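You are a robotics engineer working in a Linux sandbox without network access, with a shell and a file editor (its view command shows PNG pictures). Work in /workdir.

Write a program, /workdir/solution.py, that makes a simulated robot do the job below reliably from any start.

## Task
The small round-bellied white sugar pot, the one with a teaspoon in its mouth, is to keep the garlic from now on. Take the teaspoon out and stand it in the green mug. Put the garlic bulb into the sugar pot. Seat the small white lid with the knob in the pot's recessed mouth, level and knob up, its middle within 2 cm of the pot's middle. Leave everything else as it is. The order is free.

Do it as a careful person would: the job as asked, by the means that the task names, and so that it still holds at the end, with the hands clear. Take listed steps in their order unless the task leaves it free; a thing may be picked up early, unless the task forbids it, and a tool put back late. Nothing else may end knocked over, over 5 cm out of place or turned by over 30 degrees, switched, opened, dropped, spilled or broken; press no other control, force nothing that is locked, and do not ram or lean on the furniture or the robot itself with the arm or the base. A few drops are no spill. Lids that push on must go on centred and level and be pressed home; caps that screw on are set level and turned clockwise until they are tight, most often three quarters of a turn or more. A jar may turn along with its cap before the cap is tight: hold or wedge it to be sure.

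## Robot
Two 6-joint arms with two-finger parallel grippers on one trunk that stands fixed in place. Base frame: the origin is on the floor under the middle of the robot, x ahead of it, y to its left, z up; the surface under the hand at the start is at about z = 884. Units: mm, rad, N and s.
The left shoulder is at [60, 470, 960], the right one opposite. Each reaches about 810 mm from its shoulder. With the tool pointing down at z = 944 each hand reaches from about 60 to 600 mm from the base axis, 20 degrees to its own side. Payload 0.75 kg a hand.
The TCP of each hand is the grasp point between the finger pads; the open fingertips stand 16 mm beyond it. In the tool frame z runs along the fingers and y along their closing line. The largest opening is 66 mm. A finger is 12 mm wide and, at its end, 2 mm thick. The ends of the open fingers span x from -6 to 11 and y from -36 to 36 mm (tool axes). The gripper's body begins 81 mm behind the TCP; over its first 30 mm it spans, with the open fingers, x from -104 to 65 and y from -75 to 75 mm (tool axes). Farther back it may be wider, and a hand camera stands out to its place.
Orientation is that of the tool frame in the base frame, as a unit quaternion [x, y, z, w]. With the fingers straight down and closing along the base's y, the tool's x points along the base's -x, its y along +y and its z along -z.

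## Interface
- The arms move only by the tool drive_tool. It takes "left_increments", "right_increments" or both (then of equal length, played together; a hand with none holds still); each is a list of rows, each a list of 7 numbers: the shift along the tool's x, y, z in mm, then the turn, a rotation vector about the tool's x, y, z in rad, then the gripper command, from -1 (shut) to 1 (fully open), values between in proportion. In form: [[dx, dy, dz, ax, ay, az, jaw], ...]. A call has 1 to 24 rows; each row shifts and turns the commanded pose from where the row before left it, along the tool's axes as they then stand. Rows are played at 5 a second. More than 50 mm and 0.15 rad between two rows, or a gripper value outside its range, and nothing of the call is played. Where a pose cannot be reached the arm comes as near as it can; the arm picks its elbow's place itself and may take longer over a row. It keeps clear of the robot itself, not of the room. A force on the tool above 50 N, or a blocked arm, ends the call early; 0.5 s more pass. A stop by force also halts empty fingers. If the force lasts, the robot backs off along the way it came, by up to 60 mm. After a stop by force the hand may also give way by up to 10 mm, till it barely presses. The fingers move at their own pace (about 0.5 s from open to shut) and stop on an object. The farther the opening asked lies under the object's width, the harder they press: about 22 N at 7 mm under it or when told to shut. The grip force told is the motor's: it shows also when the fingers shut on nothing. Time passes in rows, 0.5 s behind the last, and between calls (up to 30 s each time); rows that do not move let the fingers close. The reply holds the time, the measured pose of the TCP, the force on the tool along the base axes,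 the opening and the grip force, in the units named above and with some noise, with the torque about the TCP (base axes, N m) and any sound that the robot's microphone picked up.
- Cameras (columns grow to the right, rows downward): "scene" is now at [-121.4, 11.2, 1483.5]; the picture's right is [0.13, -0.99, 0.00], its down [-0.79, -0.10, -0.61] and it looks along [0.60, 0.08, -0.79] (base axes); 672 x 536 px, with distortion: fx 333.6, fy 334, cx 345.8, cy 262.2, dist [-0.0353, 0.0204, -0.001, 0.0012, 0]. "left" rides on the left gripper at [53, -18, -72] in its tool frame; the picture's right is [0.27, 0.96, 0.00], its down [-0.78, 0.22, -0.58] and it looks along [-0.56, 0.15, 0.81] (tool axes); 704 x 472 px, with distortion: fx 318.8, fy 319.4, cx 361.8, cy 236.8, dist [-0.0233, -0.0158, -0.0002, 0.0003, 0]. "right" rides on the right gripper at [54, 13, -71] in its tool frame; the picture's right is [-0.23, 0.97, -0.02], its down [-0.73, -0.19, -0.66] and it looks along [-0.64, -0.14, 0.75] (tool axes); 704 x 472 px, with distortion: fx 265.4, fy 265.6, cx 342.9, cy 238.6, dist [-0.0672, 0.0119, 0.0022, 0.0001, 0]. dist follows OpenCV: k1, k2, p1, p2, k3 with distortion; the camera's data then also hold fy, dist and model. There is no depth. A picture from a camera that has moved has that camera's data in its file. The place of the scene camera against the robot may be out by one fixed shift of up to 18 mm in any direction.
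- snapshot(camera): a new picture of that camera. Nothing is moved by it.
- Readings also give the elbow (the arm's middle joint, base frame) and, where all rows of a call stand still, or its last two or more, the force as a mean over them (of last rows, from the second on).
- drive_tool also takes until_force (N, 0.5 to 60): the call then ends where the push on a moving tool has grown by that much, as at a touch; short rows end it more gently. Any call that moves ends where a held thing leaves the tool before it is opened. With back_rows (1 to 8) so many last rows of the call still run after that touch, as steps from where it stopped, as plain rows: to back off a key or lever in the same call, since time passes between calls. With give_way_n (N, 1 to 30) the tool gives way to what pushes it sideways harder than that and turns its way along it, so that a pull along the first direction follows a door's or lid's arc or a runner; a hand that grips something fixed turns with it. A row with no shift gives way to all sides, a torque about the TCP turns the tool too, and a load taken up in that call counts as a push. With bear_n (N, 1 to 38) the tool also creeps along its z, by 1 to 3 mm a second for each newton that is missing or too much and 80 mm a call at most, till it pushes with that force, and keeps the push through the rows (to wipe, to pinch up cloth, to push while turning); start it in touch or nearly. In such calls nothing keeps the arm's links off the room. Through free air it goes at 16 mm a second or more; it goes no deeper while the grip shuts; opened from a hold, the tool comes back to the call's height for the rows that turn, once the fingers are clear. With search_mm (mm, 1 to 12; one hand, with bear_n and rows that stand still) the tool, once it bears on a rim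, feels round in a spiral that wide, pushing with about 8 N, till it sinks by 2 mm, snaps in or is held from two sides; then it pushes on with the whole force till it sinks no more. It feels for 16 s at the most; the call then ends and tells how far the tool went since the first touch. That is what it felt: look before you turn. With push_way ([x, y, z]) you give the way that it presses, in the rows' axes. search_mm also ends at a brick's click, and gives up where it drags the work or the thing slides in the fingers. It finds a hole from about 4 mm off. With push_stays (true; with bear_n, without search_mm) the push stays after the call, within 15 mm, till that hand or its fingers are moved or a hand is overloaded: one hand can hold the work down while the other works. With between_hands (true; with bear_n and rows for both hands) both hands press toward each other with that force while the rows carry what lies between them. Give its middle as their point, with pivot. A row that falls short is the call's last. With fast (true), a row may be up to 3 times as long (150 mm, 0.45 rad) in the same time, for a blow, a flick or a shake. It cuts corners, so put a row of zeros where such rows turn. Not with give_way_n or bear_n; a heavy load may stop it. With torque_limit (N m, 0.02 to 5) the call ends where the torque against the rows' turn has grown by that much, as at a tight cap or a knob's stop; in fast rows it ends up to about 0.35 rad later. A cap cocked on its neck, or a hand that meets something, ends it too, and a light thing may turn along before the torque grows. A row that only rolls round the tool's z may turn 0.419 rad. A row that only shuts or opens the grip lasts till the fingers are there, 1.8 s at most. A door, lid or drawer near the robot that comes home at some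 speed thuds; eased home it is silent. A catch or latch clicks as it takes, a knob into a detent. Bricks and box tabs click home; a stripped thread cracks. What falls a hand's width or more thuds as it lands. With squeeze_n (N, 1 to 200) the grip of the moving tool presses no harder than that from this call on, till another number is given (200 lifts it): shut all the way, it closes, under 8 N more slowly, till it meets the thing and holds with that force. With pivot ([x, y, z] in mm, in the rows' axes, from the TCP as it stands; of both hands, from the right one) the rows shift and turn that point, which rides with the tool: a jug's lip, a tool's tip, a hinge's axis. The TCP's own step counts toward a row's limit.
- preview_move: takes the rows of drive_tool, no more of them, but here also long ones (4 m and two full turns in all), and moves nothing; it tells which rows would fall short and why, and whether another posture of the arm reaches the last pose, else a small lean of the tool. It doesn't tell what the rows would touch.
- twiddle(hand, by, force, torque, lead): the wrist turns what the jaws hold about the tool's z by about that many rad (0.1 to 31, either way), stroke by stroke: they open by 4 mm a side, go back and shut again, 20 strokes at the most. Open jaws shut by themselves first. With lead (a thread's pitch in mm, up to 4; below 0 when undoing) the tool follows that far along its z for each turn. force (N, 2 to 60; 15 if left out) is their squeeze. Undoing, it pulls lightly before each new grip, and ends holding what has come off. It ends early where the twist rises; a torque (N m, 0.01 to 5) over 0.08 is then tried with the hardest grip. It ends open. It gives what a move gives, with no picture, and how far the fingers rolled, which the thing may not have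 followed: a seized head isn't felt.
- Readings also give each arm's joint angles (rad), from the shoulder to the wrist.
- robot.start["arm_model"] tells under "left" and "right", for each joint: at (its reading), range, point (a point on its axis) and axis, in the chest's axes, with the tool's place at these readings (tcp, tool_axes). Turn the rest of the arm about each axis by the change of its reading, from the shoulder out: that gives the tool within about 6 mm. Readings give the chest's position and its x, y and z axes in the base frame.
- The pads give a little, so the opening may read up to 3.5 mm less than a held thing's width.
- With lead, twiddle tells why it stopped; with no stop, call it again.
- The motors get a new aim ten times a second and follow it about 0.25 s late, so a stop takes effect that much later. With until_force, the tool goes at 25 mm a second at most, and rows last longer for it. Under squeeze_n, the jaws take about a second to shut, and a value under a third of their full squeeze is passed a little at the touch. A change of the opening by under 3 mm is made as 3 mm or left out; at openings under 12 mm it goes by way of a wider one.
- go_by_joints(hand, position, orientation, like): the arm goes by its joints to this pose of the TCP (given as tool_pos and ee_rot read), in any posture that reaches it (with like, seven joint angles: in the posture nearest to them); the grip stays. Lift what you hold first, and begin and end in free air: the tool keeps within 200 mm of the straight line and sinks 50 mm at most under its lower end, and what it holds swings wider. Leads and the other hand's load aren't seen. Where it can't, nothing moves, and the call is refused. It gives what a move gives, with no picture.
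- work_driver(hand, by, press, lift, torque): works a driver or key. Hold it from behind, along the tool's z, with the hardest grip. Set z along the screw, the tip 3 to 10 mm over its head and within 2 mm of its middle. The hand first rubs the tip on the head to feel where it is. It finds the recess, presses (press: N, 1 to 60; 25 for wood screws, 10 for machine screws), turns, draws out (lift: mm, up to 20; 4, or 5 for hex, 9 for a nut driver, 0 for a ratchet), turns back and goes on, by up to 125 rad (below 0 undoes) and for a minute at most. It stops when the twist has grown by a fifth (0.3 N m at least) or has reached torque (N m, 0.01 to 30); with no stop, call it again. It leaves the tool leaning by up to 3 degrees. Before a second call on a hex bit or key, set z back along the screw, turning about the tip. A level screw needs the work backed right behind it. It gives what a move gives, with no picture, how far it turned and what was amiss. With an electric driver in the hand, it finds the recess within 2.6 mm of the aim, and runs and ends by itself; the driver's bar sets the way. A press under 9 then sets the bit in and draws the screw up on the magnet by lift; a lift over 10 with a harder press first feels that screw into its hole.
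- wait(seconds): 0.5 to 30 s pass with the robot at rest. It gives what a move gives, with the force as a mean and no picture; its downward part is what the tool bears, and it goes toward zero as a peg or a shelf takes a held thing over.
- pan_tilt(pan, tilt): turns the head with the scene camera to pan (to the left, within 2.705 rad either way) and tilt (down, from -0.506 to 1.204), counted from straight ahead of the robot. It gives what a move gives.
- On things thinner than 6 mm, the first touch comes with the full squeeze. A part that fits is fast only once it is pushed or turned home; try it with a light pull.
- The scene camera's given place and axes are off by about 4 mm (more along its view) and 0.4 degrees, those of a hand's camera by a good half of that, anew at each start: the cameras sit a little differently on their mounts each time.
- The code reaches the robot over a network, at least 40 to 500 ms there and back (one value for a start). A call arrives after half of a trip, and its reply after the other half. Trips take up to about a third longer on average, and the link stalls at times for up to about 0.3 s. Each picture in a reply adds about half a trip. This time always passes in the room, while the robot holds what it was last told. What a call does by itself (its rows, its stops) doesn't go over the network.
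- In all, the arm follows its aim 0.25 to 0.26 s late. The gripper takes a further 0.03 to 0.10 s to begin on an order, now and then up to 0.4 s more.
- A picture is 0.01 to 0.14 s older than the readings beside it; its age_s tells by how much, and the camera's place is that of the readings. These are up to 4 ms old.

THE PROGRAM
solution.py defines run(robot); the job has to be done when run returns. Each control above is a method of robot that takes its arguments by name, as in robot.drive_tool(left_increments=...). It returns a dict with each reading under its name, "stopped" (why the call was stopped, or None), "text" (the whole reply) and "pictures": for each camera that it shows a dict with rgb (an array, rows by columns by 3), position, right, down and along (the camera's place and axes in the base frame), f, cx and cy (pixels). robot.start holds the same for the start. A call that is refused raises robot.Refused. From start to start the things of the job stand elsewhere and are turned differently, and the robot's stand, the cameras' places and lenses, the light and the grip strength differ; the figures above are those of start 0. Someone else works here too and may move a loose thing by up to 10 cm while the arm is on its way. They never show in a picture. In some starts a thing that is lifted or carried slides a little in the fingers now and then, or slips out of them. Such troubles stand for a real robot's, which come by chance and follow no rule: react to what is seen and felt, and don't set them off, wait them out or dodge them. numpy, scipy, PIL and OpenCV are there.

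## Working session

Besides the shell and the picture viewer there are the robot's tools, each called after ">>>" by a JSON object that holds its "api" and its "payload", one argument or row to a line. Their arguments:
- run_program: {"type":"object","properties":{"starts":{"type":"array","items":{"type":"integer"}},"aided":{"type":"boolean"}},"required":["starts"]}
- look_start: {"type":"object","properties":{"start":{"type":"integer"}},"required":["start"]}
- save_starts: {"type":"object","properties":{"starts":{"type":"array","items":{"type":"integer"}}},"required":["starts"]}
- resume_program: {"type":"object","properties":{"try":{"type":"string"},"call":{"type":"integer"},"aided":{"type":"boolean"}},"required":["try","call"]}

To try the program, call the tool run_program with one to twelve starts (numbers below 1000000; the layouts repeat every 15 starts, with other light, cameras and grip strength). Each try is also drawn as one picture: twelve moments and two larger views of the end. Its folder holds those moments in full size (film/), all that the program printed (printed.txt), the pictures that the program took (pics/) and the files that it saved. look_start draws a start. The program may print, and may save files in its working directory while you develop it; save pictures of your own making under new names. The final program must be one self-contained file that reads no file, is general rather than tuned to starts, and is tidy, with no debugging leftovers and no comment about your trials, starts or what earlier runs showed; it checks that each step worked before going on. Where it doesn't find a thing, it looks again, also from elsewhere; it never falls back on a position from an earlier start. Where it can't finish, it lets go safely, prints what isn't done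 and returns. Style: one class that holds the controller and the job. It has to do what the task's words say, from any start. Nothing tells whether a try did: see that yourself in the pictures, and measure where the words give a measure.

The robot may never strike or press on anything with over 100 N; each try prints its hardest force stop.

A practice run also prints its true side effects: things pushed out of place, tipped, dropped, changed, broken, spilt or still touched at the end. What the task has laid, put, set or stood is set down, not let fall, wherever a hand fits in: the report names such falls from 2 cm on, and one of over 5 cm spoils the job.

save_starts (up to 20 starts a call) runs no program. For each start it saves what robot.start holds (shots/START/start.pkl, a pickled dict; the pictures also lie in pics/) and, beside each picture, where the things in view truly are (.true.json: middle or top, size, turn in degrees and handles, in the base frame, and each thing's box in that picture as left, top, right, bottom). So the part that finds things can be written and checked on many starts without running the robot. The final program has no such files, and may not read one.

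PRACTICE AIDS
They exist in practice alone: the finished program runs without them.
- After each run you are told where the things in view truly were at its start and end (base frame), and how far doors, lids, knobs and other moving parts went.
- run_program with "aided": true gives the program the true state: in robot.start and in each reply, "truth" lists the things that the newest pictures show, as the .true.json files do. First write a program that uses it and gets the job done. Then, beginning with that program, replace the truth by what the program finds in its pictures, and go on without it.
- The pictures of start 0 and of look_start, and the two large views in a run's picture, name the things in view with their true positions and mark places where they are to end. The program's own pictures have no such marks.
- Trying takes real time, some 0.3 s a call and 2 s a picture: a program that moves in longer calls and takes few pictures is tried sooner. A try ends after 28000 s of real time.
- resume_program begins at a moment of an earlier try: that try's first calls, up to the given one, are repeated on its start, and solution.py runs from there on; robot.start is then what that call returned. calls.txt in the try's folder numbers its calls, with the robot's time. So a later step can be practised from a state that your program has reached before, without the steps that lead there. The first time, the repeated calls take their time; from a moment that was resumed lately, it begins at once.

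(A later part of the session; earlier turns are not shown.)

```bash
cd /workdir/dev; cat parts/20_shapes.py parts/30_class.py
```

```text
# ---------------------------------------------------------------- shapes

def ring(radius, height, tube, count=48, side=1, shade=0, solid=True):
    """A round wire. side: its outer (1) or inner (-1) edge; shade 1: brighter than what lies beyond."""
    angles = np.linspace(0, 2 * np.pi, count, endpoint=False)
    spokes = np.c_[np.cos(angles), np.sin(angles), np.zeros(count)]
    return Record(points=radius * spokes + height * Z, runs=np.cross(Z, spokes), tube=tube,
                  side=side, shade=shade, solid=solid)


def spoon_edge():
    """The teaspoon's edge as one wire: x runs toward its bowl, z is up when it lies flat."""
    handle, angles = np.linspace(-65.5, 19.5, 16), np.linspace(0.45, 2.85, 8)
    x = np.r_[handle, 46.8 - 21.3 * np.cos(angles)]
    width = np.r_[np.interp(handle, *SPOON_WIDTH), np.sin(angles) * (13.3 + 1.2 * np.cos(angles))]
    side = np.c_[x, width, np.interp(x, *SPOON_ARCH)]
    points = np.r_[[(-68.2, 0, side[0, 2])], side * (1, -1, 1), [(68.2, 0, side[-1, 2])], side[::-1]]
    runs = unit(np.roll(points, -1, axis=0) - points)
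    return Record(points=points, runs=unit(runs + np.roll(runs, 1, axis=0)), tube=0.6, side=1, shade=0, solid=False)


# Wires of each thing at its usual size, from the top down, with the origin in its foot.
SHAPES = {
    "pot": [ring(41, 60.4, 7, side=-1, shade=1, solid=False), ring(37.6, 64.4, 1.1, shade=1), ring(7, 35, 37.2)],
    "lid": [ring(1.5, 31.3, 7, 16), ring(36.2, 8.6, 2.8, 64, shade=1)],
    "mug": [ring(37.2, 95, 0.8), ring(25.1, 9.8, 13.4, 32)],
    "garlic": [ring(8.5, 15.4, 18.7)],
    "spoon": [spoon_edge()],
}
SPOON_FACES = [np.eye(4), pose_of(12 * Z, about_y(-3 * DEG) @ turn(np.pi * X))]
BULKS = {"spoon": SHAPES["spoon"][0].points,
         "lid": np.r_[ring(39, 7, 0, 20).points, ring(32, 0, 0, 20).points],
         "garlic": np.r_[ring(28, 14, 0, 16).points, ring(18, 0, 0, 12).points]}


def outline(shape, pose, scale, eye):
    """Points on the outline that an eye sees of a shape, and the outward directions there."""
    points, normals = [], []
    for wire in shape:
        centres = carry(pose, scale * wire.points)
        runs = wire.runs @ pose[:3, :3].T
        toward = eye - centres
        toward = toward - runs * np.sum(toward * runs, axis=-1, keepdims=True)
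        facing = np.sign((toward @ pose[:3, 2]).mean(axis=-1))[..., None, None]
        sine = np.minimum(scale * wire.tube / np.linalg.norm(toward, axis=-1, keepdims=True), 0.9)
        normal = wire.side * facing * unit(np.cross(runs, toward)) * np.sqrt(1 - sine ** 2) + unit(toward) * sine
        points.append(centres + scale * wire.tube * normal)
        normals.append(normal)
    return np.concatenate(points, axis=-2), np.concatenate(normals, axis=-2)


def shades(shape):
    return np.concatenate([np.full(len(wire.points), wire.shade) for wire in shape])


def bare(shape, pixels):
    """Which outline points are not behind a solid wire that comes earlier in the shape."""
    shown, first = np.ones(len(pixels), bool), 0
    for wire in shape:
        last = first + len(wire.points)
        if wire.solid:
            hull = cv2.convexHull(np.float32(pixels[first:last]))
            shown[last:] &= np.array([cv2.pointPolygonTest(hull, tuple(p), True) < -2 for p in pixels[last:]], bool)
        first = last
    return shown


def edge_evidence(view, shape, pose, scale, reach):
    """Pairs the outline's visible points with the picture's edges up to reach mm from them."""
    eye = view.eye[:3, 3]
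    points, normals = outline(shape, pose, scale, eye)
    pixels = project(view, points)
    shown = sample(view.free, pixels) > 0.99
    if shown.sum() < 6:
        return None
    shown &= bare(shape, pixels)
    points, normals, pixels, shade = points[shown], normals[shown], pixels[shown], shades(shape)[shown]
    if len(points) < 6:
        return None
    along = unit(project(view, points + 0.2 * unit(np.cross(normals, eye - points))) - pixels)
    outward = along[:, ::-1] * (1, -1)
    per_mm = np.sum((project(view, points + 0.2 * normals) - pixels) * outward, axis=1) / 0.2
    outward *= np.sign(per_mm)[:, None]
    span = np.clip(reach * np.abs(per_mm), 2.0, 25)[:, None]
    offsets = np.linspace(-1, 1, 4 * int(span.max()) + 3)
    profile = sample(contrast(view.photo), pixels[:, None] + outward[:, None] * (span * offsets)[..., None])
    change = np.gradient(profile, axis=1) / (span * (offsets[1] - offsets[0]))[..., None]
    strength = np.where(shade[:, None] == 0, np.linalg.norm(change, axis=-1), -change[..., 0]).clip(0)
    found = peak_offset(strength * np.exp(-offsets ** 2 / 2)) * (offsets[1] - offsets[0])
    top = strength[np.arange(len(found)), np.abs(offsets - found[:, None]).argmin(axis=1)]
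    return Record(view=view, local=carry(inverse(pose), points) / scale, outward=outward,
                  edges=pixels + outward * span * found[:, None], miss=span[:, 0] * found,
                  noise=np.hypot(0.5, 0.3 * per_mm), trust=(np.abs(found) < 0.85) * top ** 2 / (top ** 2 + 0.025 ** 2))


def doubt(level, height=0.1, tilt=0.005, spin=0.005, size=1e-4):
    """How far a fit may stray: in place (mm), in angle (degrees) and in size (as a share)."""
    return np.array([level, level, height, tilt * DEG, tilt * DEG, spin * DEG, size])


def fit_outline(views, shape, pose, scale, spread, reaches=(5, 3, 2, 1.5, 1.5)):
    """Fits pose and scale to the pictures; spread says how far each of the seven may be off."""
    state, evidence = np.zeros(7), []
    steps = np.r_[np.full(3, 1e-2), np.full(4, 1e-4)]

    def misses(state):
        placed, size = nudged(pose, state[:6]), scale * (1 + state[6])
        return np.concatenate([np.sum((project(e.view, carry(placed, size * e.local)) - e.edges) * e.outward, axis=1)
                               / e.noise for e in evidence])

    for reach in reaches:
        evidence = [e for view in views
                    if (e := edge_evidence(view, shape, nudged(pose, state[:6]), scale * (1 + state[6]), reach))]
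        if not evidence:
            return pose, scale
        trust = np.concatenate([e.trust for e in evidence])
        miss = misses(state)
        slope = np.array([misses(state + step) - miss for step in np.diag(steps)]).T / steps
        for leeway in (3 * reach, reach, reach / 1.5):
            weight = 0.5 * trust / (1 + (miss / leeway) ** 2) ** 2
            step = -np.linalg.solve(slope.T @ (slope * weight[:, None]) + np.diag(spread ** -2),
                                    slope.T @ (weight * miss) + state * spread ** -2)
            state, miss = state + step, miss + slope @ step
    return nudged(pose, state[:6]), scale * (1 + state[6])


def agreement(view, shape, pose, scale, shifts=np.zeros((1, 3)), grain=1.2):
    """For each shift of the pose: how well edges of that grain (mm) follow the outline, up to 1."""
    if len(shifts) > 1500:
        return np.concatenate([agreement(view, shape, pose, scale, half, grain) for half in np.array_split(shifts, 2)])
    eye = view.eye[:3, 3]
    points, normals = outline(shape, pose, scale, eye - shifts[:, None])
    points += shifts[:, None]
    pixels = project(view, points)
    along = unit(project(view, points + 0.2 * unit(np.cross(normals, eye - points))) - pixels)
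    outward = along[..., ::-1] * (1, -1)
    outward *= np.sign(np.sum((project(view, points + 0.2 * normals) - pixels) * outward, axis=-1))[..., None]
    step = np.clip(grain * view.focal[0] / np.linalg.norm(points.mean(axis=(0, 1)) - eye), 1, 12)
    step = np.exp(round(np.log(step), 1))
    image = contrast(view.photo, 0.5 * step)
    across, lengthwise = (sample(image, pixels - step * way) - sample(image, pixels + step * way)
                          for way in (outward, along))
    wrong = (shades(shape) != 0) & (across[..., 0] < 0)
    across, lengthwise = np.sum(across ** 2, axis=-1), np.sum(lengthwise ** 2, axis=-1)
    follows = (np.where(wrong, 0, across) - lengthwise) / (across + lengthwise + 0.07 ** 2)
    shown = np.minimum(sample(view.free, pixels - step * outward), sample(view.free, pixels + step * outward)) > 0.99
    return np.sum(follows.clip(-0.3) * shown, axis=1) / (0.75 * shown.sum(axis=1) + 0.25 * shown.shape[1])


def best_fit(views, shape, poses, shifts, scale, leeway):
    """Tries each pose at each shift, and fits the likeliest to the views: (agreement, pose)."""
    found = []
    for pose in poses:
        tried, scores = shifts, np.zeros(len(shifts))
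        for view in views:
            scores += agreement(view, shape, pose, scale, tried, 2.2)
            keep = np.argsort(-scores)[:len(tried) // 4 + 30]
            tried, scores = tried[keep], scores[keep]
        found.append((scores[0], shifted(pose, tried[0])))
    fits = [fit_outline(views, shape, pose, scale, leeway)[0] for _, pose in sorted(found, key=first_of)[-6:]]
    return max(((np.mean([agreement(view, shape, pose, scale) for view in views]), pose) for pose in fits), key=first_of)


def tints(view, shape, pose, shifts):
    """For each shift: how much brighter, warmer and greener the body is than its surroundings."""
    wire = shape[-1]
    coarse = Record(**{**vars(wire), "points": wire.points[::4], "runs": wire.runs[::4]})
    pixels = project(view, outline([coarse], pose, 1.0, view.eye[:3, 3] - shifts[:, None])[0] + shifts[:, None])
    middle = pixels.mean(axis=1, keepdims=True)
    colours = []
    for size in (0.7, 1.4):
        spots = middle + (pixels - middle) * size
        hidden = np.repeat(sample(view.free, spots)[..., None] < 0.99, 3, axis=-1)
        colours.append(np.ma.median(np.ma.array(sample(contrast(view.photo), spots), mask=hidden), axis=1))
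    return (colours[0] - colours[1]).filled(-9)


def colour_likeness(view, name, pose, shifts=np.zeros((1, 3))):
    """For each shift: 1 if the body has the thing's usual tint, 0 if it is beyond its bounds."""
    least, most = np.array(TINTS[name])
    oddness = np.abs((2 * tints(view, SHAPES[name], pose, shifts) - least - most) / (most - least))
    return (oddness.max(axis=1) < 1) * (1 - 0.4 * oddness[:, 1:].max(axis=1) ** 3)


def patch(radius, step):
    """Level shifts on a grid within the radius."""
    steps = np.arange(-(radius // step), radius // step + 1) * step
    shifts = np.array(np.meshgrid(steps, steps, 0.0)).reshape(3, -1).T
    return shifts[np.linalg.norm(shifts, axis=1) <= radius]


class Job:
    """Drives the robot and does the job."""

    def __init__(self, robot):
        self.robot = robot
        self.readings = dict(robot.start)
        self.arms = {side: self.describe_arm(side) for side in SIDES}
        self.cruise = min(self.read_pose(side)[2, 3] for side in SIDES)
        self.worktop = self.cruise - 250
        self.scene_shift = np.zeros(3)
        self.views, self.links = [], []
        self.first_scene, self.spare_places = None, []
        # A thing is on the "worktop", on the pot's "rim", in the "pot" or "mug", in a hand, or lost (None).
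        self.things = {name: Record(where=None, pose=None, scale=1.0, views=[], leeway=doubt(3), hold=None)
                       for name in SHAPES}

    # ------------------------------------------------------------ kinematics

    def describe_arm(self, side):
        model = self.robot.start["arm_model"][side]
        shoulder, elbow, wrist = np.array(model["point"])[[1, 3, 5]]
        upper = elbow - shoulder
        slant = np.arctan2(upper @ np.cross(model["axis"][1], Z), upper[2])
        return Record(shoulder=shoulder + self.readings["chest position"], crank=slant - model["at"][1],
                      links=np.linalg.norm([upper, wrist - elbow], axis=1),
                      hand=np.linalg.norm(model["tcp"] - wrist), sense=np.sign(model["axis"][0][2]),
                      limits=np.delete(model["range"], 2, axis=0), flaws=np.zeros(len(FLAW_SPREAD)),
                      command=self.read_pose(side), aim=self.joints(side), bias=np.zeros(6),
                      heading=np.zeros(6), gap=FULL_GAP, mount=None)

    def joints(self, side):
        return np.delete(self.readings[side + "_joint angles"], 2)

    def gap(self, side):
        return self.readings[side + "_finger_gap"]

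    def read_pose(self, side):
        axes = Rotation.from_quat(self.readings[side + "_ee_rot"]).as_matrix()
        return pose_of(self.readings[side + "_tool_pos"], axes)

    def forward(self, side, joints, flaws=None):
        """The tool's pose at these joint readings; by default with the flaws found so far."""
        arm = self.arms[side]
        flaws = arm.flaws if flaws is None else flaws
        q, (upper, fore) = joints + flaws[:6], arm.links + flaws[11:13]
        foot = turn([*flaws[6:8], 0]) @ about_z(arm.sense * q[0])
        axes = foot @ about_y(q[1] + q[2])
        wrist = arm.shoulder + flaws[8:11] + upper * foot @ about_y(q[1] + arm.crank)[:, 2] + fore * axes[:, 2]
        axes = axes @ about_z(arm.sense * q[3]) @ about_y(q[4]) @ about_z(arm.sense * q[5])
        return pose_of(wrist + arm.hand * axes[:, 2], axes)

    def as_read(self, side, joints):
        return self.forward(side, joints, 0 * FLAW_SPREAD)

    def posture(self, side, pose, margin=1.0):
        """Joint readings that truly bring the tool to the pose, or None if it is out of reach."""
        arm = self.arms[side]
        upper, fore = arm.links + arm.flaws[11:13]
        foot = turn([*arm.flaws[6:8], 0])
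        wrist = (pose[:3, 3] - arm.hand * pose[:3, 2] - arm.shoulder - arm.flaws[8:11]) @ foot
        span, out = np.linalg.norm(wrist), np.hypot(*wrist[:2])
        if span > upper + fore - 3 - 5 * margin or out < 120 + 20 * margin:
            return None
        bend = np.arccos((span ** 2 - upper ** 2 - fore ** 2) / (2 * upper * fore))
        slant = np.arctan2(out, wrist[2]) - np.arctan2(fore * np.sin(bend), upper + fore * np.cos(bend))
        rest = (foot @ about_z(bearing(wrist)) @ about_y(slant + bend)).T @ pose[:3, :3]
        joints = np.array([arm.sense * bearing(wrist), slant - arm.crank, bend + arm.crank,
                           arm.sense * bearing(rest[:, 2]), np.arccos(rest[2, 2].clip(-1, 1)),
                           arm.sense * np.arctan2(rest[2, 1], -rest[2, 0])]) - arm.flaws[:6]
        room = min((joints - arm.limits[:, 0]).min(), (arm.limits[:, 1] - joints).min(), joints[4] - 8 * DEG)
        return joints if room > (1.5 + 3 * margin) * DEG else None

    def tool(self, side):
        """Where the tool truly is."""
        joints = self.joints(side)
        return self.forward(side, joints) @ inverse(self.as_read(side, joints)) @ self.read_pose(side)

    # ------------------------------------------------------------ motion

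    def drive(self, side, commands, gaps=None):
        """Plays the commanded poses, one a row, and the finger gaps with them."""
        arm, rows = self.arms[side], []
        for command, gap in zip(commands, [arm.gap] * len(commands) if gaps is None else gaps):
            rows.append([*twist_to(inverse(arm.command) @ command, np.eye(4)).tolist(), float(2 * gap / FULL_GAP - 1)])
            arm.command, arm.gap = command, gap
        for first in range(0, len(rows), 24):
            reply = self.robot.drive_tool(**{side + "_increments": rows[first:first + 24]})
            self.readings.update(reply)
            if reply["stopped"]:
                arm.command, arm.aim = self.read_pose(side), self.joints(side)
                arm.bias, arm.heading = np.zeros(6), np.zeros(6)
                if "left the tool" in reply["stopped"]:
                    self.lose_load(side)
                raise RuntimeError(f"the {side} arm stopped: {reply['stopped']}")

    def follow(self, side, postures, pace=30.0):
        """Goes through the postures at pace mm a row, leading each joint by its play."""
        arm = self.arms[side]
        commands, last = [], arm.command
        lead = arm.bias + JOINT_PLAY * arm.heading
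        for goal in postures:
            change = goal - arm.aim
            arm.heading = np.where(np.abs(change) > 0.03 * DEG, np.sign(change), arm.heading)
            lead = arm.bias + JOINT_PLAY * arm.heading
            arc = [self.as_read(side, arm.aim + change * share) for share in np.linspace(0, 1, 9)]
            steps = np.array([twist_to(b, a) for a, b in zip(arc, arc[1:])])
            far, round_ = 8 * np.linalg.norm(steps.reshape(-1, 2, 3), axis=2).max(axis=0)
            rows = int(max(far / pace, round_ / min(0.125, pace / 150))) + 1
            for share in np.arange(1, rows + 1) / rows:
                step = twist_to(self.as_read(side, arm.aim + change * share + lead), last)
                parts = int(max(np.linalg.norm(step[:3]) / 49, np.linalg.norm(step[3:]) / 0.148)) + 1
                commands += [nudged(last, step * (k + 1) / parts) for k in range(parts)]
                last = commands[-1]
            arm.aim = goal
        self.drive(side, commands)
        arm.bias = (arm.bias + arm.aim - self.joints(side)).clip(-2 * DEG, 2 * DEG)
        arm.aim = self.joints(side)

    def straight(self, side, goal):
        """Postures along the straight way to a pose, or None if the arm cannot go it."""
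        start = self.tool(side)
        twist = twist_to(goal, start)
        count = int(max(np.linalg.norm(twist[:3]) / 25, np.linalg.norm(twist[3:]) / 0.11)) + 1
        postures = [self.posture(side, nudged(start, twist * (k + 1) / count), 0.0) for k in range(count)]
        return postures if unbroken([self.joints(side), *postures]) else None

    def glide(self, side, goal, pace=12.0):
        postures = self.straight(side, goal)
        if postures is None:
            raise RuntimeError(f"the {side} arm has no straight way to {goal[:3, 3].round()}")
        self.follow(side, postures, pace)

    def settle(self, side, goal, point, within=1.0, tries=6):
        """Trims the joints till a point of the tool frame is where the goal puts it."""
        weights = np.array([1, 1, 1, 12, 12, 12])
        for _ in range(tries):
            miss = twist_to(goal @ pose_of(point), self.tool(side) @ pose_of(point))
            if np.linalg.norm(miss[:3]) < within:
                break
            joints = self.joints(side)
            effect = slopes(lambda q: self.forward(side, q) @ pose_of(point), joints, np.full(6, 1e-4))
            # The shoulder has by far the most play, so it stays still if the others can make up for it.
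            for stiffness in (1e8, 1e2):
                matrix = effect * weights[:, None]
                change = np.linalg.solve(matrix.T @ matrix + np.diag([3e4, stiffness, 3e2, 1e2, 1e2, 1e2]),
                                         matrix.T @ (miss * weights))
                left = miss - effect @ change
                if np.linalg.norm(left[3:]) < 2 * DEG and np.linalg.norm(left[:3]) < 0.6 * within:
                    break
            self.follow(side, [joints + 0.8 * change], pace=6)
        print("  settled", _, carry(goal, point) - carry(self.tool(side), point))  # DEV

    def set_gap(self, side, gap):
        """Eases the fingers to the gap, and tells where they stop."""
        now = self.gap(side)
        gaps = [*np.linspace(now, gap, int(abs(gap - now) / 12) + 2)[1:], gap, gap]
        self.drive(side, [self.arms[side].command] * len(gaps), np.clip(gaps, 0, FULL_GAP))
        return self.gap(side)

    # ------------------------------------------------------------ calibration

    def look(self, camera, learn=False):
        """Takes a picture; with learn, it also goes into the calibration."""
        picture = self.robot.snapshot(camera=camera)["pictures"][camera]
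        axes = Rotation.from_matrix(np.column_stack([picture[k] for k in ("right", "down", "along")]))
        view = Record(camera=camera, photo=(np.uint8(picture["rgb"]).tobytes(), picture["rgb"].shape),
                      focal=np.array([picture["f"], picture.get("fy", picture["f"])]),
                      middle=np.array([picture["cx"], picture["cy"]]) - 0.5, dist=picture.get("dist", np.zeros(5)),
                      free=np.ones(picture["rgb"].shape[:2], np.float32), slack=np.zeros(6), marks=None,
                      eye=pose_of(picture["position"], axes.as_matrix()))
        view.widest = 1.3 * np.sum((view.middle / view.focal) ** 2)
        if camera not in SIDES:
            view.eye = shifted(view.eye, self.scene_shift)
            return view
        arm = self.arms[camera]
        if arm.mount is None:
            arm.mount = inverse(self.read_pose(camera)) @ view.eye
        view.joints, view.gap = self.joints(camera), self.gap(camera)
        view.mount = inverse(self.as_read(camera, view.joints)) @ view.eye
        view.eye = self.eye_of(view, arm.flaws)
        for side, sign, sections in product(SIDES, (-1, 1), FINGER_SECTIONS):
            corners = carry(self.tool(side), [(x, sign * (self.gap(side) / 2 + y), z) for z, *across, thick in sections
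                                              for x in across for y in (-1.5, thick)])
            if side == camera or carry(inverse(view.eye), corners)[:, 2].min() > 30:
                blot(view.free, project(view, corners))
        if not learn:
            return view
        if view.eye[2, 2] < -0.35:
            view.marks = grain_marks(view, self.worktop)
        for index, other in enumerate(self.views):
            lines = view.marks and other.marks and shared_marks(other, view, self.worktop)
            if lines:
                self.links.append((index, len(self.views), *lines))
        self.views.append(view)
        return view

    def eye_of(self, view, flaws):
        return self.forward(view.camera, view.joints, flaws) @ nudged(view.mount, flaws[13:])

    def fingertip_evidence(self, side, reach):
        """How far the open fingers' edges lie from where the camera's mount puts them, and the slopes."""
        arm = self.arms[side]
        views = [v for v in self.views if v.camera == side and v.gap > FULL_GAP - 0.5][:10]
        if len(views) < 5:
            return np.zeros(0), np.zeros((0, 6))
        image = blur(np.mean([tone(v.photo).mean(axis=-1) for v in views], axis=0), 0.8)
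        edges = np.concatenate([FINGER_EDGES, FINGER_EDGES[:, ::-1] * (1, -1, 1)])
        points = edges[:, :1] + np.diff(edges, axis=1) * np.linspace(0.2, 0.8, 7)[:, None]

        def pixels(twist):
            return project(views[0], points, nudged(arm.mount, arm.flaws[13:] + twist))

        now = pixels(np.zeros(6))
        outward = unit(now[:, -1] - now[:, 0]) @ np.array([[0, -1], [1, 0]])
        across = now[:, :, None] + outward[:, None, None] * np.arange(-reach, reach + 0.1, 0.5)[:, None]
        found = 0.5 * peak_offset(np.gradient(np.exp(sample(image, across)).mean(axis=1), axis=1))
        slope = [np.sum((pixels(step) - now).mean(axis=1) * outward, axis=1) for step in np.eye(6) * 1e-3]
        return -found, np.array(slope).T * 1e3

    def calibrate(self, rounds=6):
        """Finds the arms' flaws and the worktop's height that make all pictures agree."""
        count = len(FLAW_SPREAD)
        block = {side: 1 + k * count + np.arange(count) for k, side in enumerate(SIDES)}
        spread = np.r_[1e4, FLAW_SPREAD, FLAW_SPREAD, np.tile(PICTURE_SPREAD, len(self.views))]
        for leeway in 0.4 * 2.5 ** np.arange(rounds)[::-1]:
            state = np.concatenate([[0], *(self.arms[s].flaws for s in SIDES), *(v.slack for v in self.views)])
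            matrix, pull = np.diag(spread ** -2), -state * spread ** -2

            def add(columns, slope, miss, weight):
                np.add.at(matrix, np.ix_(columns, columns), slope.T @ (slope * weight[:, None]))
                np.add.at(pull, columns, -slope.T @ (weight * miss))

            columns, chains = [], []
            for k, view in enumerate(self.views):
                columns.append(np.r_[block[view.camera], 1 + 2 * count + 6 * k + np.arange(6)])
                chains.append(np.c_[slopes(lambda flaws: self.eye_of(view, flaws), self.arms[view.camera].flaws,
                                           FLAW_SPREAD * 1e-3), np.eye(6)])
            for a, b, lines_a, lines_b in self.links:
                here, by_a, rise_a = on_plane(self.views[a].eye, lines_a, self.worktop)
                there, by_b, rise_b = on_plane(self.views[b].eye, lines_b, self.worktop)
                miss = (here - there).ravel()
                add(np.r_[0, columns[a], columns[b]], np.c_[rise_a - rise_b, by_a @ chains[a], -by_b @ chains[b]],
                    miss, 0.5 / (leeway ** 2 + miss ** 2) * (leeway / 0.4) ** 1.5)
            for side in SIDES:
                miss, slope = self.fingertip_evidence(side, 14 if leeway > 3 else 4)
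                add(block[side][13:], slope, miss, 3 / (1 + (miss / (3 * leeway)) ** 2))
            state += np.linalg.solve(matrix, pull)
            self.worktop += state[0]
            for side in SIDES:
                self.arms[side].flaws = state[block[side]]
            for view, slack in zip(self.views, state[1 + 2 * count:].reshape(-1, 6)):
                view.slack = slack
                view.eye = nudged(self.eye_of(view, self.arms[view.camera].flaws), slack)
```

```bash
cd /workdir/dev; cat parts/40_plan.py
```

```text
    # ------------------------------------------------------------ keeping clear

    def place_of(self, name):
        return self.things[name].pose[:3, 3]

    def outward(self, side, place):
        return bearing(place - self.arms[side].shoulder)

    def held_by(self, side):
        return [name for name, thing in self.things.items() if thing.where == side]

    def lose_load(self, side):
        """Notes that the hand holds nothing any more, and where the thing last was."""
        for thing in map(self.things.get, self.held_by(side)):
            thing.where, thing.pose = None, self.tool(side) @ thing.hold

    def bulk(self, side):
        """Points of the hand and of what it holds, in the tool frame."""
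        loads = [carry(self.things[name].hold, BULKS[name]) for name in self.held_by(side)]
        return np.concatenate([hand_points(round(self.gap(side))), *loads])

    def walls(self, side, ignore=None):
        """All that this hand must keep clear of, as rows of (x, y, inner radius, outer radius, top)."""
        rows = [(0, 0, 0, 1e4, self.worktop), (-1e5, 0, 1e5 + self.free_depth(), 2e5, self.worktop + 190)]
        rows += [(x, y, 0, 30, z + 30) for x, y, z in carry(self.tool(OTHER[side]), self.bulk(OTHER[side])[::5])]
        for name, thing in self.things.items():
            if name == ignore or thing.pose is None or thing.where in SIDES or (name, thing.where) == ("garlic", "pot"):
                continue
            x, y, z = thing.pose[:3, 3]
            if thing.where is None:
                rows.append((x, y, 0, 150, self.worktop + (WALLS[name][0][2] if name in WALLS else 0)))
                continue
            if name == "spoon":
                rows += [(*point[:2], 0, 4, point[2] + 1) for point in carry(thing.pose, BULKS[name][::2])]
            elif tilt_of(thing.pose) > 15 * DEG:
                x, y, z = carry(thing.pose, 16 * Z)
                rows.append((x, y, 0, WALLS[name][0][1] + 4, z + 30))
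            else:
                rows += [(x, y, inner, outer, z + top) for inner, outer, top in thing.scale * np.array(WALLS[name])]
            if name == "mug":
                rows += [(*carry(thing.pose, out * X)[:2], 0, 13, z + 86) for out in (50, 67)]
            spoon = self.things["spoon"]
            if name in ("pot", "mug") and spoon.where is None and spoon.pose is not None:
                rows.append((x, y, 0, 60, z + 135))
        return np.array(rows)

    def free_depth(self):
        """How far ahead the worktop counts as free: tall things may stand behind those of the job."""
        depths = [thing.pose[0, 3] for thing in self.things.values() if thing.where == "worktop"]
        return max(depths, default=WORK_MIDDLE[0]) + 115

    def travel(self, side, goal, pace=35.0):
        """Goes to a pose through free air, by way of raised postures if something is in between."""
        start, end = self.joints(side), self.posture(side, goal, 0.0)
        if end is None:
            raise RuntimeError(f"the {side} arm cannot reach {goal[:3, 3].round()}")
        points, walls = self.bulk(side), self.walls(side)

        def room(postures):
            return min(clearance(carry(self.forward(side, q), points), walls) for q in postures)

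        wanted, routes = min(room([start, end]) - 1, 30), []
        for first, last in sorted(product((0, 3, 6, 10, 15, 22), repeat=2), key=sum):
            route = [(q + lift * DEG * RAISE).clip(*(self.arms[side].limits + (0.02, -0.02)).T)
                     for q, lift in ((start, 0), (start, first), (end, last), (end, 0))]
            legs = [np.linspace(a, b, int(np.abs(b - a) @ SWEEP / 20) + 2) for a, b in zip(route, route[1:])]
            routes.append((room(np.concatenate(legs)), route[1:]))
            if routes[-1][0] >= wanted:
                break
        least, route = max(routes, key=first_of)
        if least < min(wanted - 4, 8):
            raise RuntimeError(f"the {side} arm has no clear way to {goal[:3, 3].round()}")
        self.follow(side, route, pace)

    def carry_low(self, side, goal):
        """Carries the load only as high as it must, so that it has not far to fall if it slips."""
        start, points, walls = self.tool(side), self.bulk(side), self.walls(side)
        twist = twist_to(goal, start)
        wanted = min(15, *(clearance(carry(pose, points), walls) - 1 for pose in (start, goal)))
        shares = np.linspace(0, 1, int(max(np.hypot(*twist[:2]) / 12, np.linalg.norm(twist[3:]) / 0.1)) + 3)
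        routes = []
        for bow in (0, 30, -30, 60, -60):
            poses = [shifted(nudged(start, twist * share), bow * np.sin(np.pi * share) * unit(np.cross(Z, twist[:3]))
                             + (min(twist[2], 0) - twist[2] * share) * Z) for share in shares]
            rises = np.array([next((rise for rise in range(0, 160, 5)
                                    if clearance(carry(pose, points) + rise * Z, walls) >= wanted), 999.0)
                              for pose in poses], float)
            rises[[0, -1]] = max(-twist[2], 0), max(twist[2], 0)
            ramp = np.max(rises - 22 * (len(shares) - 1) * np.abs(shares - shares[:, None]), axis=1)
            poses = [shifted(pose, rise * Z) for pose, rise in zip(poses, ramp)] + [goal]
            postures = [self.posture(side, pose, 0.0) for pose in poses]
            if unbroken([self.joints(side), *postures]):
                routes.append((ramp.mean() + abs(bow) / 5, postures))
        if not routes:
            return self.travel(side, goal, 20)
        self.follow(side, min(routes, key=first_of)[1], 26)

    def park(self, side):
        place = np.r_[self.arms[side].shoulder[:2] + (240, 0), self.worktop + 270]
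        if np.linalg.norm(self.tool(side)[:3, 3] - place) > 30:
            self.travel(side, pose_of(place, leaning(0, 10 * DEG, 0)), 45)

    def vantage(self, side, place, roll, swing=0, lean=30, distance=90):
        """Brings the hand to where its camera faces the place, as nearly as asked (angles in degrees)."""
        points, walls = self.bulk(side), self.walls(side)
        changes = product((0, 8, 16, 24, 32, -10, -20), (0, -12, 12, -25, 25), (0, 20, 45, 80, 130, 200))
        for more_lean, more_swing, farther in sorted(changes, key=lambda c: abs(c[0]) + abs(c[1]) + c[2] / 3):
            axes = leaning(self.outward(side, place) + (swing + more_swing) * DEG, (lean + more_lean) * DEG, roll * DEG)
            pose = aimed(axes, (25 - 0.36 * (distance + farther), 0, distance + farther), place)
            if (self.posture(side, pose) is not None and clearance(carry(pose, points), walls) > 36
                    and carry(pose, points)[:, 2].min() > self.worktop + 85):
                self.travel(side, pose)
                return True
        return False
```

```bash
cd /workdir/dev; cat parts/50_see.py
```

```text
    # ------------------------------------------------------------ finding things

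    def screened(self, view, names, mouth=None):
        """The view with these things blotted out, all but the mouth of one of them."""
        free, eye = view.free.copy(), view.eye[:3, 3]
        for name in names:
            thing = self.things[name]
            if thing.where == "worktop" and carry(inverse(view.eye), self.place_of(name))[2] > 60:
                pixels = project(view, outline(SHAPES[name], thing.pose, thing.scale, eye)[0])
                outside, around_mouth = np.ones((2, *free.shape), np.float32)
                blot(outside, pixels)
                if name == mouth:
                    blot(around_mouth, pixels[:len(SHAPES[name][0].points)])
                free *= cv2.erode(outside, None) + cv2.erode(1 - around_mouth, None)
        return Record(**{**vars(view), "free": free})

    def search(self, name, view, place, radius):
        """Where near the place the view best shows a thing standing on the worktop: (agreement, pose)."""
        pose, shifts = pose_of((*place[:2], self.worktop)), patch(radius, 4)
        shifts = shifts[(np.abs(place[:2] + shifts[:, :2] - WORK_MIDDLE[:2]) < WORK_SPAN).all(axis=1)]
        others = [other for other in WALLS if other != name and self.things[other].where == "worktop"]
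        view = self.screened(view, others)
        for other in others:
            gaps = np.linalg.norm(pose[:3, 3] + shifts - self.place_of(other), axis=1)
            shifts = shifts[gaps > WALLS[name][0][1] + WALLS[other][0][1] - 22]
        likeness = np.ones(len(shifts))
        if len(shifts) and (view.camera == "scene" or name == "garlic"):
            likeness = colour_likeness(view, name, pose, shifts)
        shifts, likeness = shifts[likeness > 0], likeness[likeness > 0]
        if not len(shifts):
            return 0.0, pose
        scores = likeness * agreement(view, SHAPES[name], pose, 1.0, shifts, 3.2)
        return scores.max(), shifted(pose, shifts[scores.argmax()])

    def measure(self, name, view, radius=125):
        """Refines a thing's place by a hand's view, following it if it was moved. False if not seen."""
        thing, shape = self.things[name], SHAPES[name]
        seen = self.screened(view, [thing.where], thing.where) if name == "spoon" and thing.where in WALLS else view
        score, pose = best_fit([seen], shape, [thing.pose], patch(6, 2), thing.scale, doubt(4))
        if name in WALLS and thing.where == "worktop" and (score < 0.55 or not thing.views):
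            found = self.search(name, view, self.place_of(name), radius)[1]
            if tilt_of(thing.pose) < 15 * DEG:
                score, pose = max((score, pose), best_fit([view], shape, [found], patch(3, 2), thing.scale, doubt(4)),
                                  key=first_of)
        print("  measure", name, view.camera, pose[:3, 3], pose[:2, 3] - thing.pose[:2, 3], round(score, 2))  # DEV
        moved = apart(pose[:3, 3], self.place_of(name))
        if score < 0.48:
            return score > 0.3 and moved < 4
        if moved > (2.5 if len(thing.views) > 2 else 7):
            thing.pose, thing.views = pose, []
        thing.views = thing.views[-4:] + [seen]
        leeway = thing.leeway if len(thing.views) > 1 else doubt(3)
        thing.pose, thing.scale = fit_outline(thing.views, shape, thing.pose, thing.scale, leeway, (3, 2, 1.5))
        if name == "mug":
            self.find_mug_handle()
        return True

    def find_mug_handle(self):
        """Turns the mug's x axis toward its handle: the green that shows beside its body."""
        mug, turns = self.things["mug"], all_round(6)
        loop = np.array([(52, 0, 79), (62, 0, 76), (70, 0, 66), (71, 0, 52), (66, 0, 38), (55, 0, 29)])
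        scores = np.zeros(len(turns))
        for view in mug.views:
            pixels = project(view, self.place_of("mug") + [loop @ axes.T for axes in turns])
            green = contrast(view.photo)[..., 2]
            green = sample(green, pixels) - np.median(green)
            shown = sample(self.screened(view, ["mug"]).free, pixels) > 0.99
            scores += np.mean((green - 0.2).clip(-0.2, 0.2) * shown, axis=1)
        mug.pose = pose_of(self.place_of("mug"), turns[scores.argmax()])

    def lies(self, name, place, radius):
        """Ways in which a thing may lie near a place: (where, poses, shifts, leeway of the fit)."""
        ground = np.r_[place[:2], self.worktop]
        near = [vessel for vessel in ("pot", "mug") if name in STEPS and self.things[vessel].where
                and apart(place, self.place_of(vessel)) < radius + 60]
        if name != "spoon":
            yield "worktop", [pose_of(ground)], patch(radius, 3), doubt(3, size=0.01)
        if name == "garlic":
            fallen = [aimed(axes @ about_y(135 * DEG), STEPS[name].core, ground + 24.3 * Z) for axes in all_round(30)]
            yield "worktop", fallen, patch(radius, 3), doubt(3, 0.5, spin=8)
        if name == "spoon":
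            flat = [pose_of(ground, axes) @ face for axes in all_round(5) for face in SPOON_FACES]
            yield "worktop", flat, patch(radius, 3), doubt(3, 1, 3, 4)
        for vessel in near:
            foot, (inner, _, top) = self.place_of(vessel), self.things[vessel].scale * np.array(WALLS[vessel][0])
            if name == "spoon":
                tip, chord = np.array([68, 0, 12]), np.array([98.0, 0, 7])
                leans = [aimed(swung(chord, (inner + out) * X + (9 - top) * Z) @ turn(spin * DEG * unit(chord)),
                               tip, (out, 0, 9)) for out in (-8, 6, 17, 27) for spin in (0, 90, 180, 270)]
                standing = [pose_of(foot, axes) @ lean for axes in all_round(9) for lean in leans]
                yield vessel, standing, patch(9, 3), doubt(4, 2, 8, 15)
                if vessel == "pot":
                    across = [shifted(pose @ pose_of(0 * Z, about_y(pitch * DEG)), foot - ground + (top - 3) * Z)
                              for pose in flat for pitch in (0, 12)]
                    yield "rim", across, patch(30, 3), doubt(3, 3, 4, 4)
            elif (name, vessel) == ("garlic", "pot"):
                yield vessel, [pose_of(foot + 10 * Z)], patch(14, 2), doubt(3, 3)
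            elif (name, vessel) == ("lid", "pot"):
                tilts = [np.eye(3)] + [turn(tilt * DEG * axes[0]) for tilt in (9, 18) for axes in all_round(45)]
                yield vessel, [pose_of(foot + (top - 4) * Z, axes) for axes in tilts], patch(36, 3), doubt(3, 4, 8)

    def recognise(self, name, views, place, radius):
        """Finds how a thing lies near the place. False if the views don't show it."""
        thing, found = self.things[name], []
        for where, poses, shifts, leeway in self.lies(name, place, radius):
            seen = views
            if where == "worktop":
                seen = [self.screened(view, [other for other in WALLS if other != name]) for view in views]
            elif where in WALLS and name != "lid":
                seen = [self.screened(view, [where], where) for view in views]
            if (name, where) == ("garlic", "pot"):
                seen = [max(seen, key=lambda view: unit(view.eye[:3, 3] - poses[0][:3, 3])[2])]
            score, pose = best_fit(seen, SHAPES[name], poses, shifts, thing.scale, leeway)
            if name == "garlic":
                print("    tint", round(score, 2), np.ravel([tints(view, SHAPES[name], pose, np.zeros((1, 3)))[0] for view in seen]))  # DEV
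                score *= where == "pot" or max(colour_likeness(view, name, pose)[0] for view in seen)
            if (name, where) == ("lid", "pot"):
                pot = self.things["pot"]
                print("    open pot", np.mean([agreement(view, SHAPES["pot"], pot.pose, pot.scale) for view in views]), score)  # DEV
                score *= score > np.mean([agreement(view, SHAPES["pot"], pot.pose, pot.scale) for view in views])
            found.append((score, where, pose, seen, leeway))
        score, where, pose, seen, leeway = max(found, key=first_of)
        print("  recognise", name, [(f[1], round(float(f[0]), 2)) for f in found], pose[:3, 3] - self.worktop * Z, "tilt", round(tilt_of(pose) / DEG, 1))  # DEV
        if score < 0.4:
            return False
        thing.where, thing.pose, thing.views, thing.leeway = where, pose, seen, leeway
        return True

    def examine(self, name, place, radius, side=None):
        """Looks at a place from above and from the side, and tells whether the thing is there."""
        side = side or min(SIDES, key=lambda side: apart(place, self.arms[side].shoulder))
        self.park(OTHER[side])
        sign = np.copysign(1, self.arms[side].sense * self.joints(side)[5])
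        views = [self.look(side) for roll, swing in ((172, 12), (90, 0), (10, -12))
                 if self.vantage(side, place, sign * roll, sign * swing)]
        for vessel, view in product(("pot", "mug"), views):
            if self.things[vessel].where and apart(place, self.place_of(vessel)) < 90:
                self.measure(vessel, view, 20)
        return bool(views) and self.recognise(name, views, place, radius)

    def overview(self):
        for side in SIDES:
            self.park(side)
        return self.look("scene")

    def greatest_change(self, view, place, radius):
        """Where near the place the worktop most differs from its first picture, known things aside."""
        change = blur(tone(view.photo) - tone(self.first_scene.photo), 0.9)
        change = np.linalg.norm(change - blur(change, 12), axis=-1)
        change *= cv2.erode(self.screened(view, WALLS).free * self.first_scene.free, np.ones((7, 7)))
        places = patch(radius, 6) + (*place[:2], self.worktop + 8)
        places = places[places[:, 0] < self.free_depth()]
        return places[sample(blur((change - 0.12).clip(0, 0.3), 9), project(view, places)).argmax()]

    def leads(self, name):
        """Places at which to look for a lost thing, the likeliest first, each with a radius."""
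        last, tried = np.r_[self.place_of(name)[:2], self.worktop + 40], []
        if name == "spoon":
            yield last, 70
        for guess in range(4):
            view = self.overview()
            for place in tried[1:]:
                blot(view.free, project(view, place + ring(55, 0, 0).points))
            if name == "spoon":
                tried.append(self.greatest_change(view, last, 250))
            else:
                tried.append(self.search(name, view, last, 250 + 150 * guess)[1][:3, 3] + 30 * Z)
            print("  lead", name, tried[-1])  # DEV
            yield tried[-1], 70
            for vessel in ("pot", "mug")[:1 + (name == "spoon")]:
                if guess == 0 and name in STEPS and self.things[vessel].where:
                    yield self.place_of(vessel) + 55 * Z, 120
        for y in range(-300, 301, 150):
            yield np.array([self.free_depth() - 170, y, self.worktop + 60]), 130

    def find(self, name):
        self.things[name].where = None
        if not any(self.examine(name, *lead) for lead in self.leads(name)):
            raise LookupError(f"the {name} is nowhere to be seen")

    def spot(self, scene, names):
        """Places the things roughly, one after the other, and tells how well that explains the scene."""
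        total = 0
        for name in names:
            self.things[name].where = None
        for name in names:
            score, self.things[name].pose = self.search(name, scene, WORK_MIDDLE, 560)
            self.things[name].where = "worktop" if score > 0.2 else None
            print("scene", name, self.place_of(name), round(score, 2))  # DEV
            total += score
        return total

    def survey(self):
        """Finds the worktop and the things, and calibrates both arms while looking them over."""
        for side, sign in zip(SIDES, (1, -1)):
            for y in (200, 280):
                self.travel(side, pose_of((310, sign * y, self.cruise), leaning(0, 3 * DEG, 0)))
                self.look(side, learn=True)
        self.calibrate()
        print("worktop", self.worktop, len(self.links))  # DEV
        self.readings.update(self.robot.pan_tilt(pan=0.0, tilt=0.8))
        scene = self.overview()
        # The pot's mouth and the lid look alike, so each gets the first pick once.
        orders = ("mug", "pot", "lid", "garlic"), ("mug", "lid", "pot", "garlic")
        self.spot(scene, max(orders, key=lambda names: self.spot(scene, names[:3])))
        seen = []
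        for side, tour in TOURS.items():
            seen += [(name, self.look(side, learn=True)) for name, roll, swing in tour
                     if self.vantage(side, self.place_of(name) + 0.7 * WALLS[name][0][2] * Z, roll, swing)]
            self.park(side)
            self.calibrate()
        print("worktop", self.worktop, len(self.links))  # DEV
        self.views, self.links, offsets = [], [], []
        for name in TINTS:
            thing = self.things[name]
            thing.pose[2, 3], thing.leeway = self.worktop, doubt(3, size=0.02)
            for view in (view for faced, view in seen if faced == name and thing.where):
                self.measure(name, view)
            thing.where = "worktop" if len(thing.views) > 1 else None
            if thing.where:
                offsets.append(self.place_of(name) - self.search(name, scene, self.place_of(name), 50)[1][:3, 3])
        self.scene_shift = np.median(offsets or [0 * Z], axis=0)
        print("scene shift", np.round(offsets, 1).tolist(), [round(float(t.scale), 3) for t in self.things.values()], "handle", bearing(self.things["mug"].pose[:, 0]) / DEG)  # DEV
        scene.eye = shifted(scene.eye, self.scene_shift)
        for name in TINTS:
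            if not self.things[name].where:
                self.find(name)
        self.first_scene = self.screened(scene, WALLS)
        blot(self.first_scene.free, project(scene, self.place_of("pot") + ring(78, 68, 0).points))
        self.spare_places = [first + share * (second - first) for share in np.linspace(0, 1, 7)
                             for first, second in combinations(map(self.place_of, WALLS), 2)]
        pot = self.things["pot"]
        self.things["spoon"].scale = pot.scale
        self.recognise("spoon", pot.views[-3:], self.place_of("pot"), 0)

    def check_scene(self):
        """Looks again at any standing thing that is no longer where it was."""
        view = self.overview()
        for name in TINTS:
            thing = self.things[name]
            if thing.where == "worktop" and tilt_of(thing.pose) < 15 * DEG:
                here = self.search(name, view, self.place_of(name), 12)[0]
                there, pose = self.search(name, view, self.place_of(name), 130)
                print("  check", name, round(here, 2), round(there, 2), pose[:2, 3] - thing.pose[:2, 3])  # DEV
                if there > max(here + 0.12, 0.3):
                    thing.pose, thing.views = pose, []
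                    if not self.examine(name, pose[:3, 3] + 35 * Z, 40):
                        self.find(name)
```

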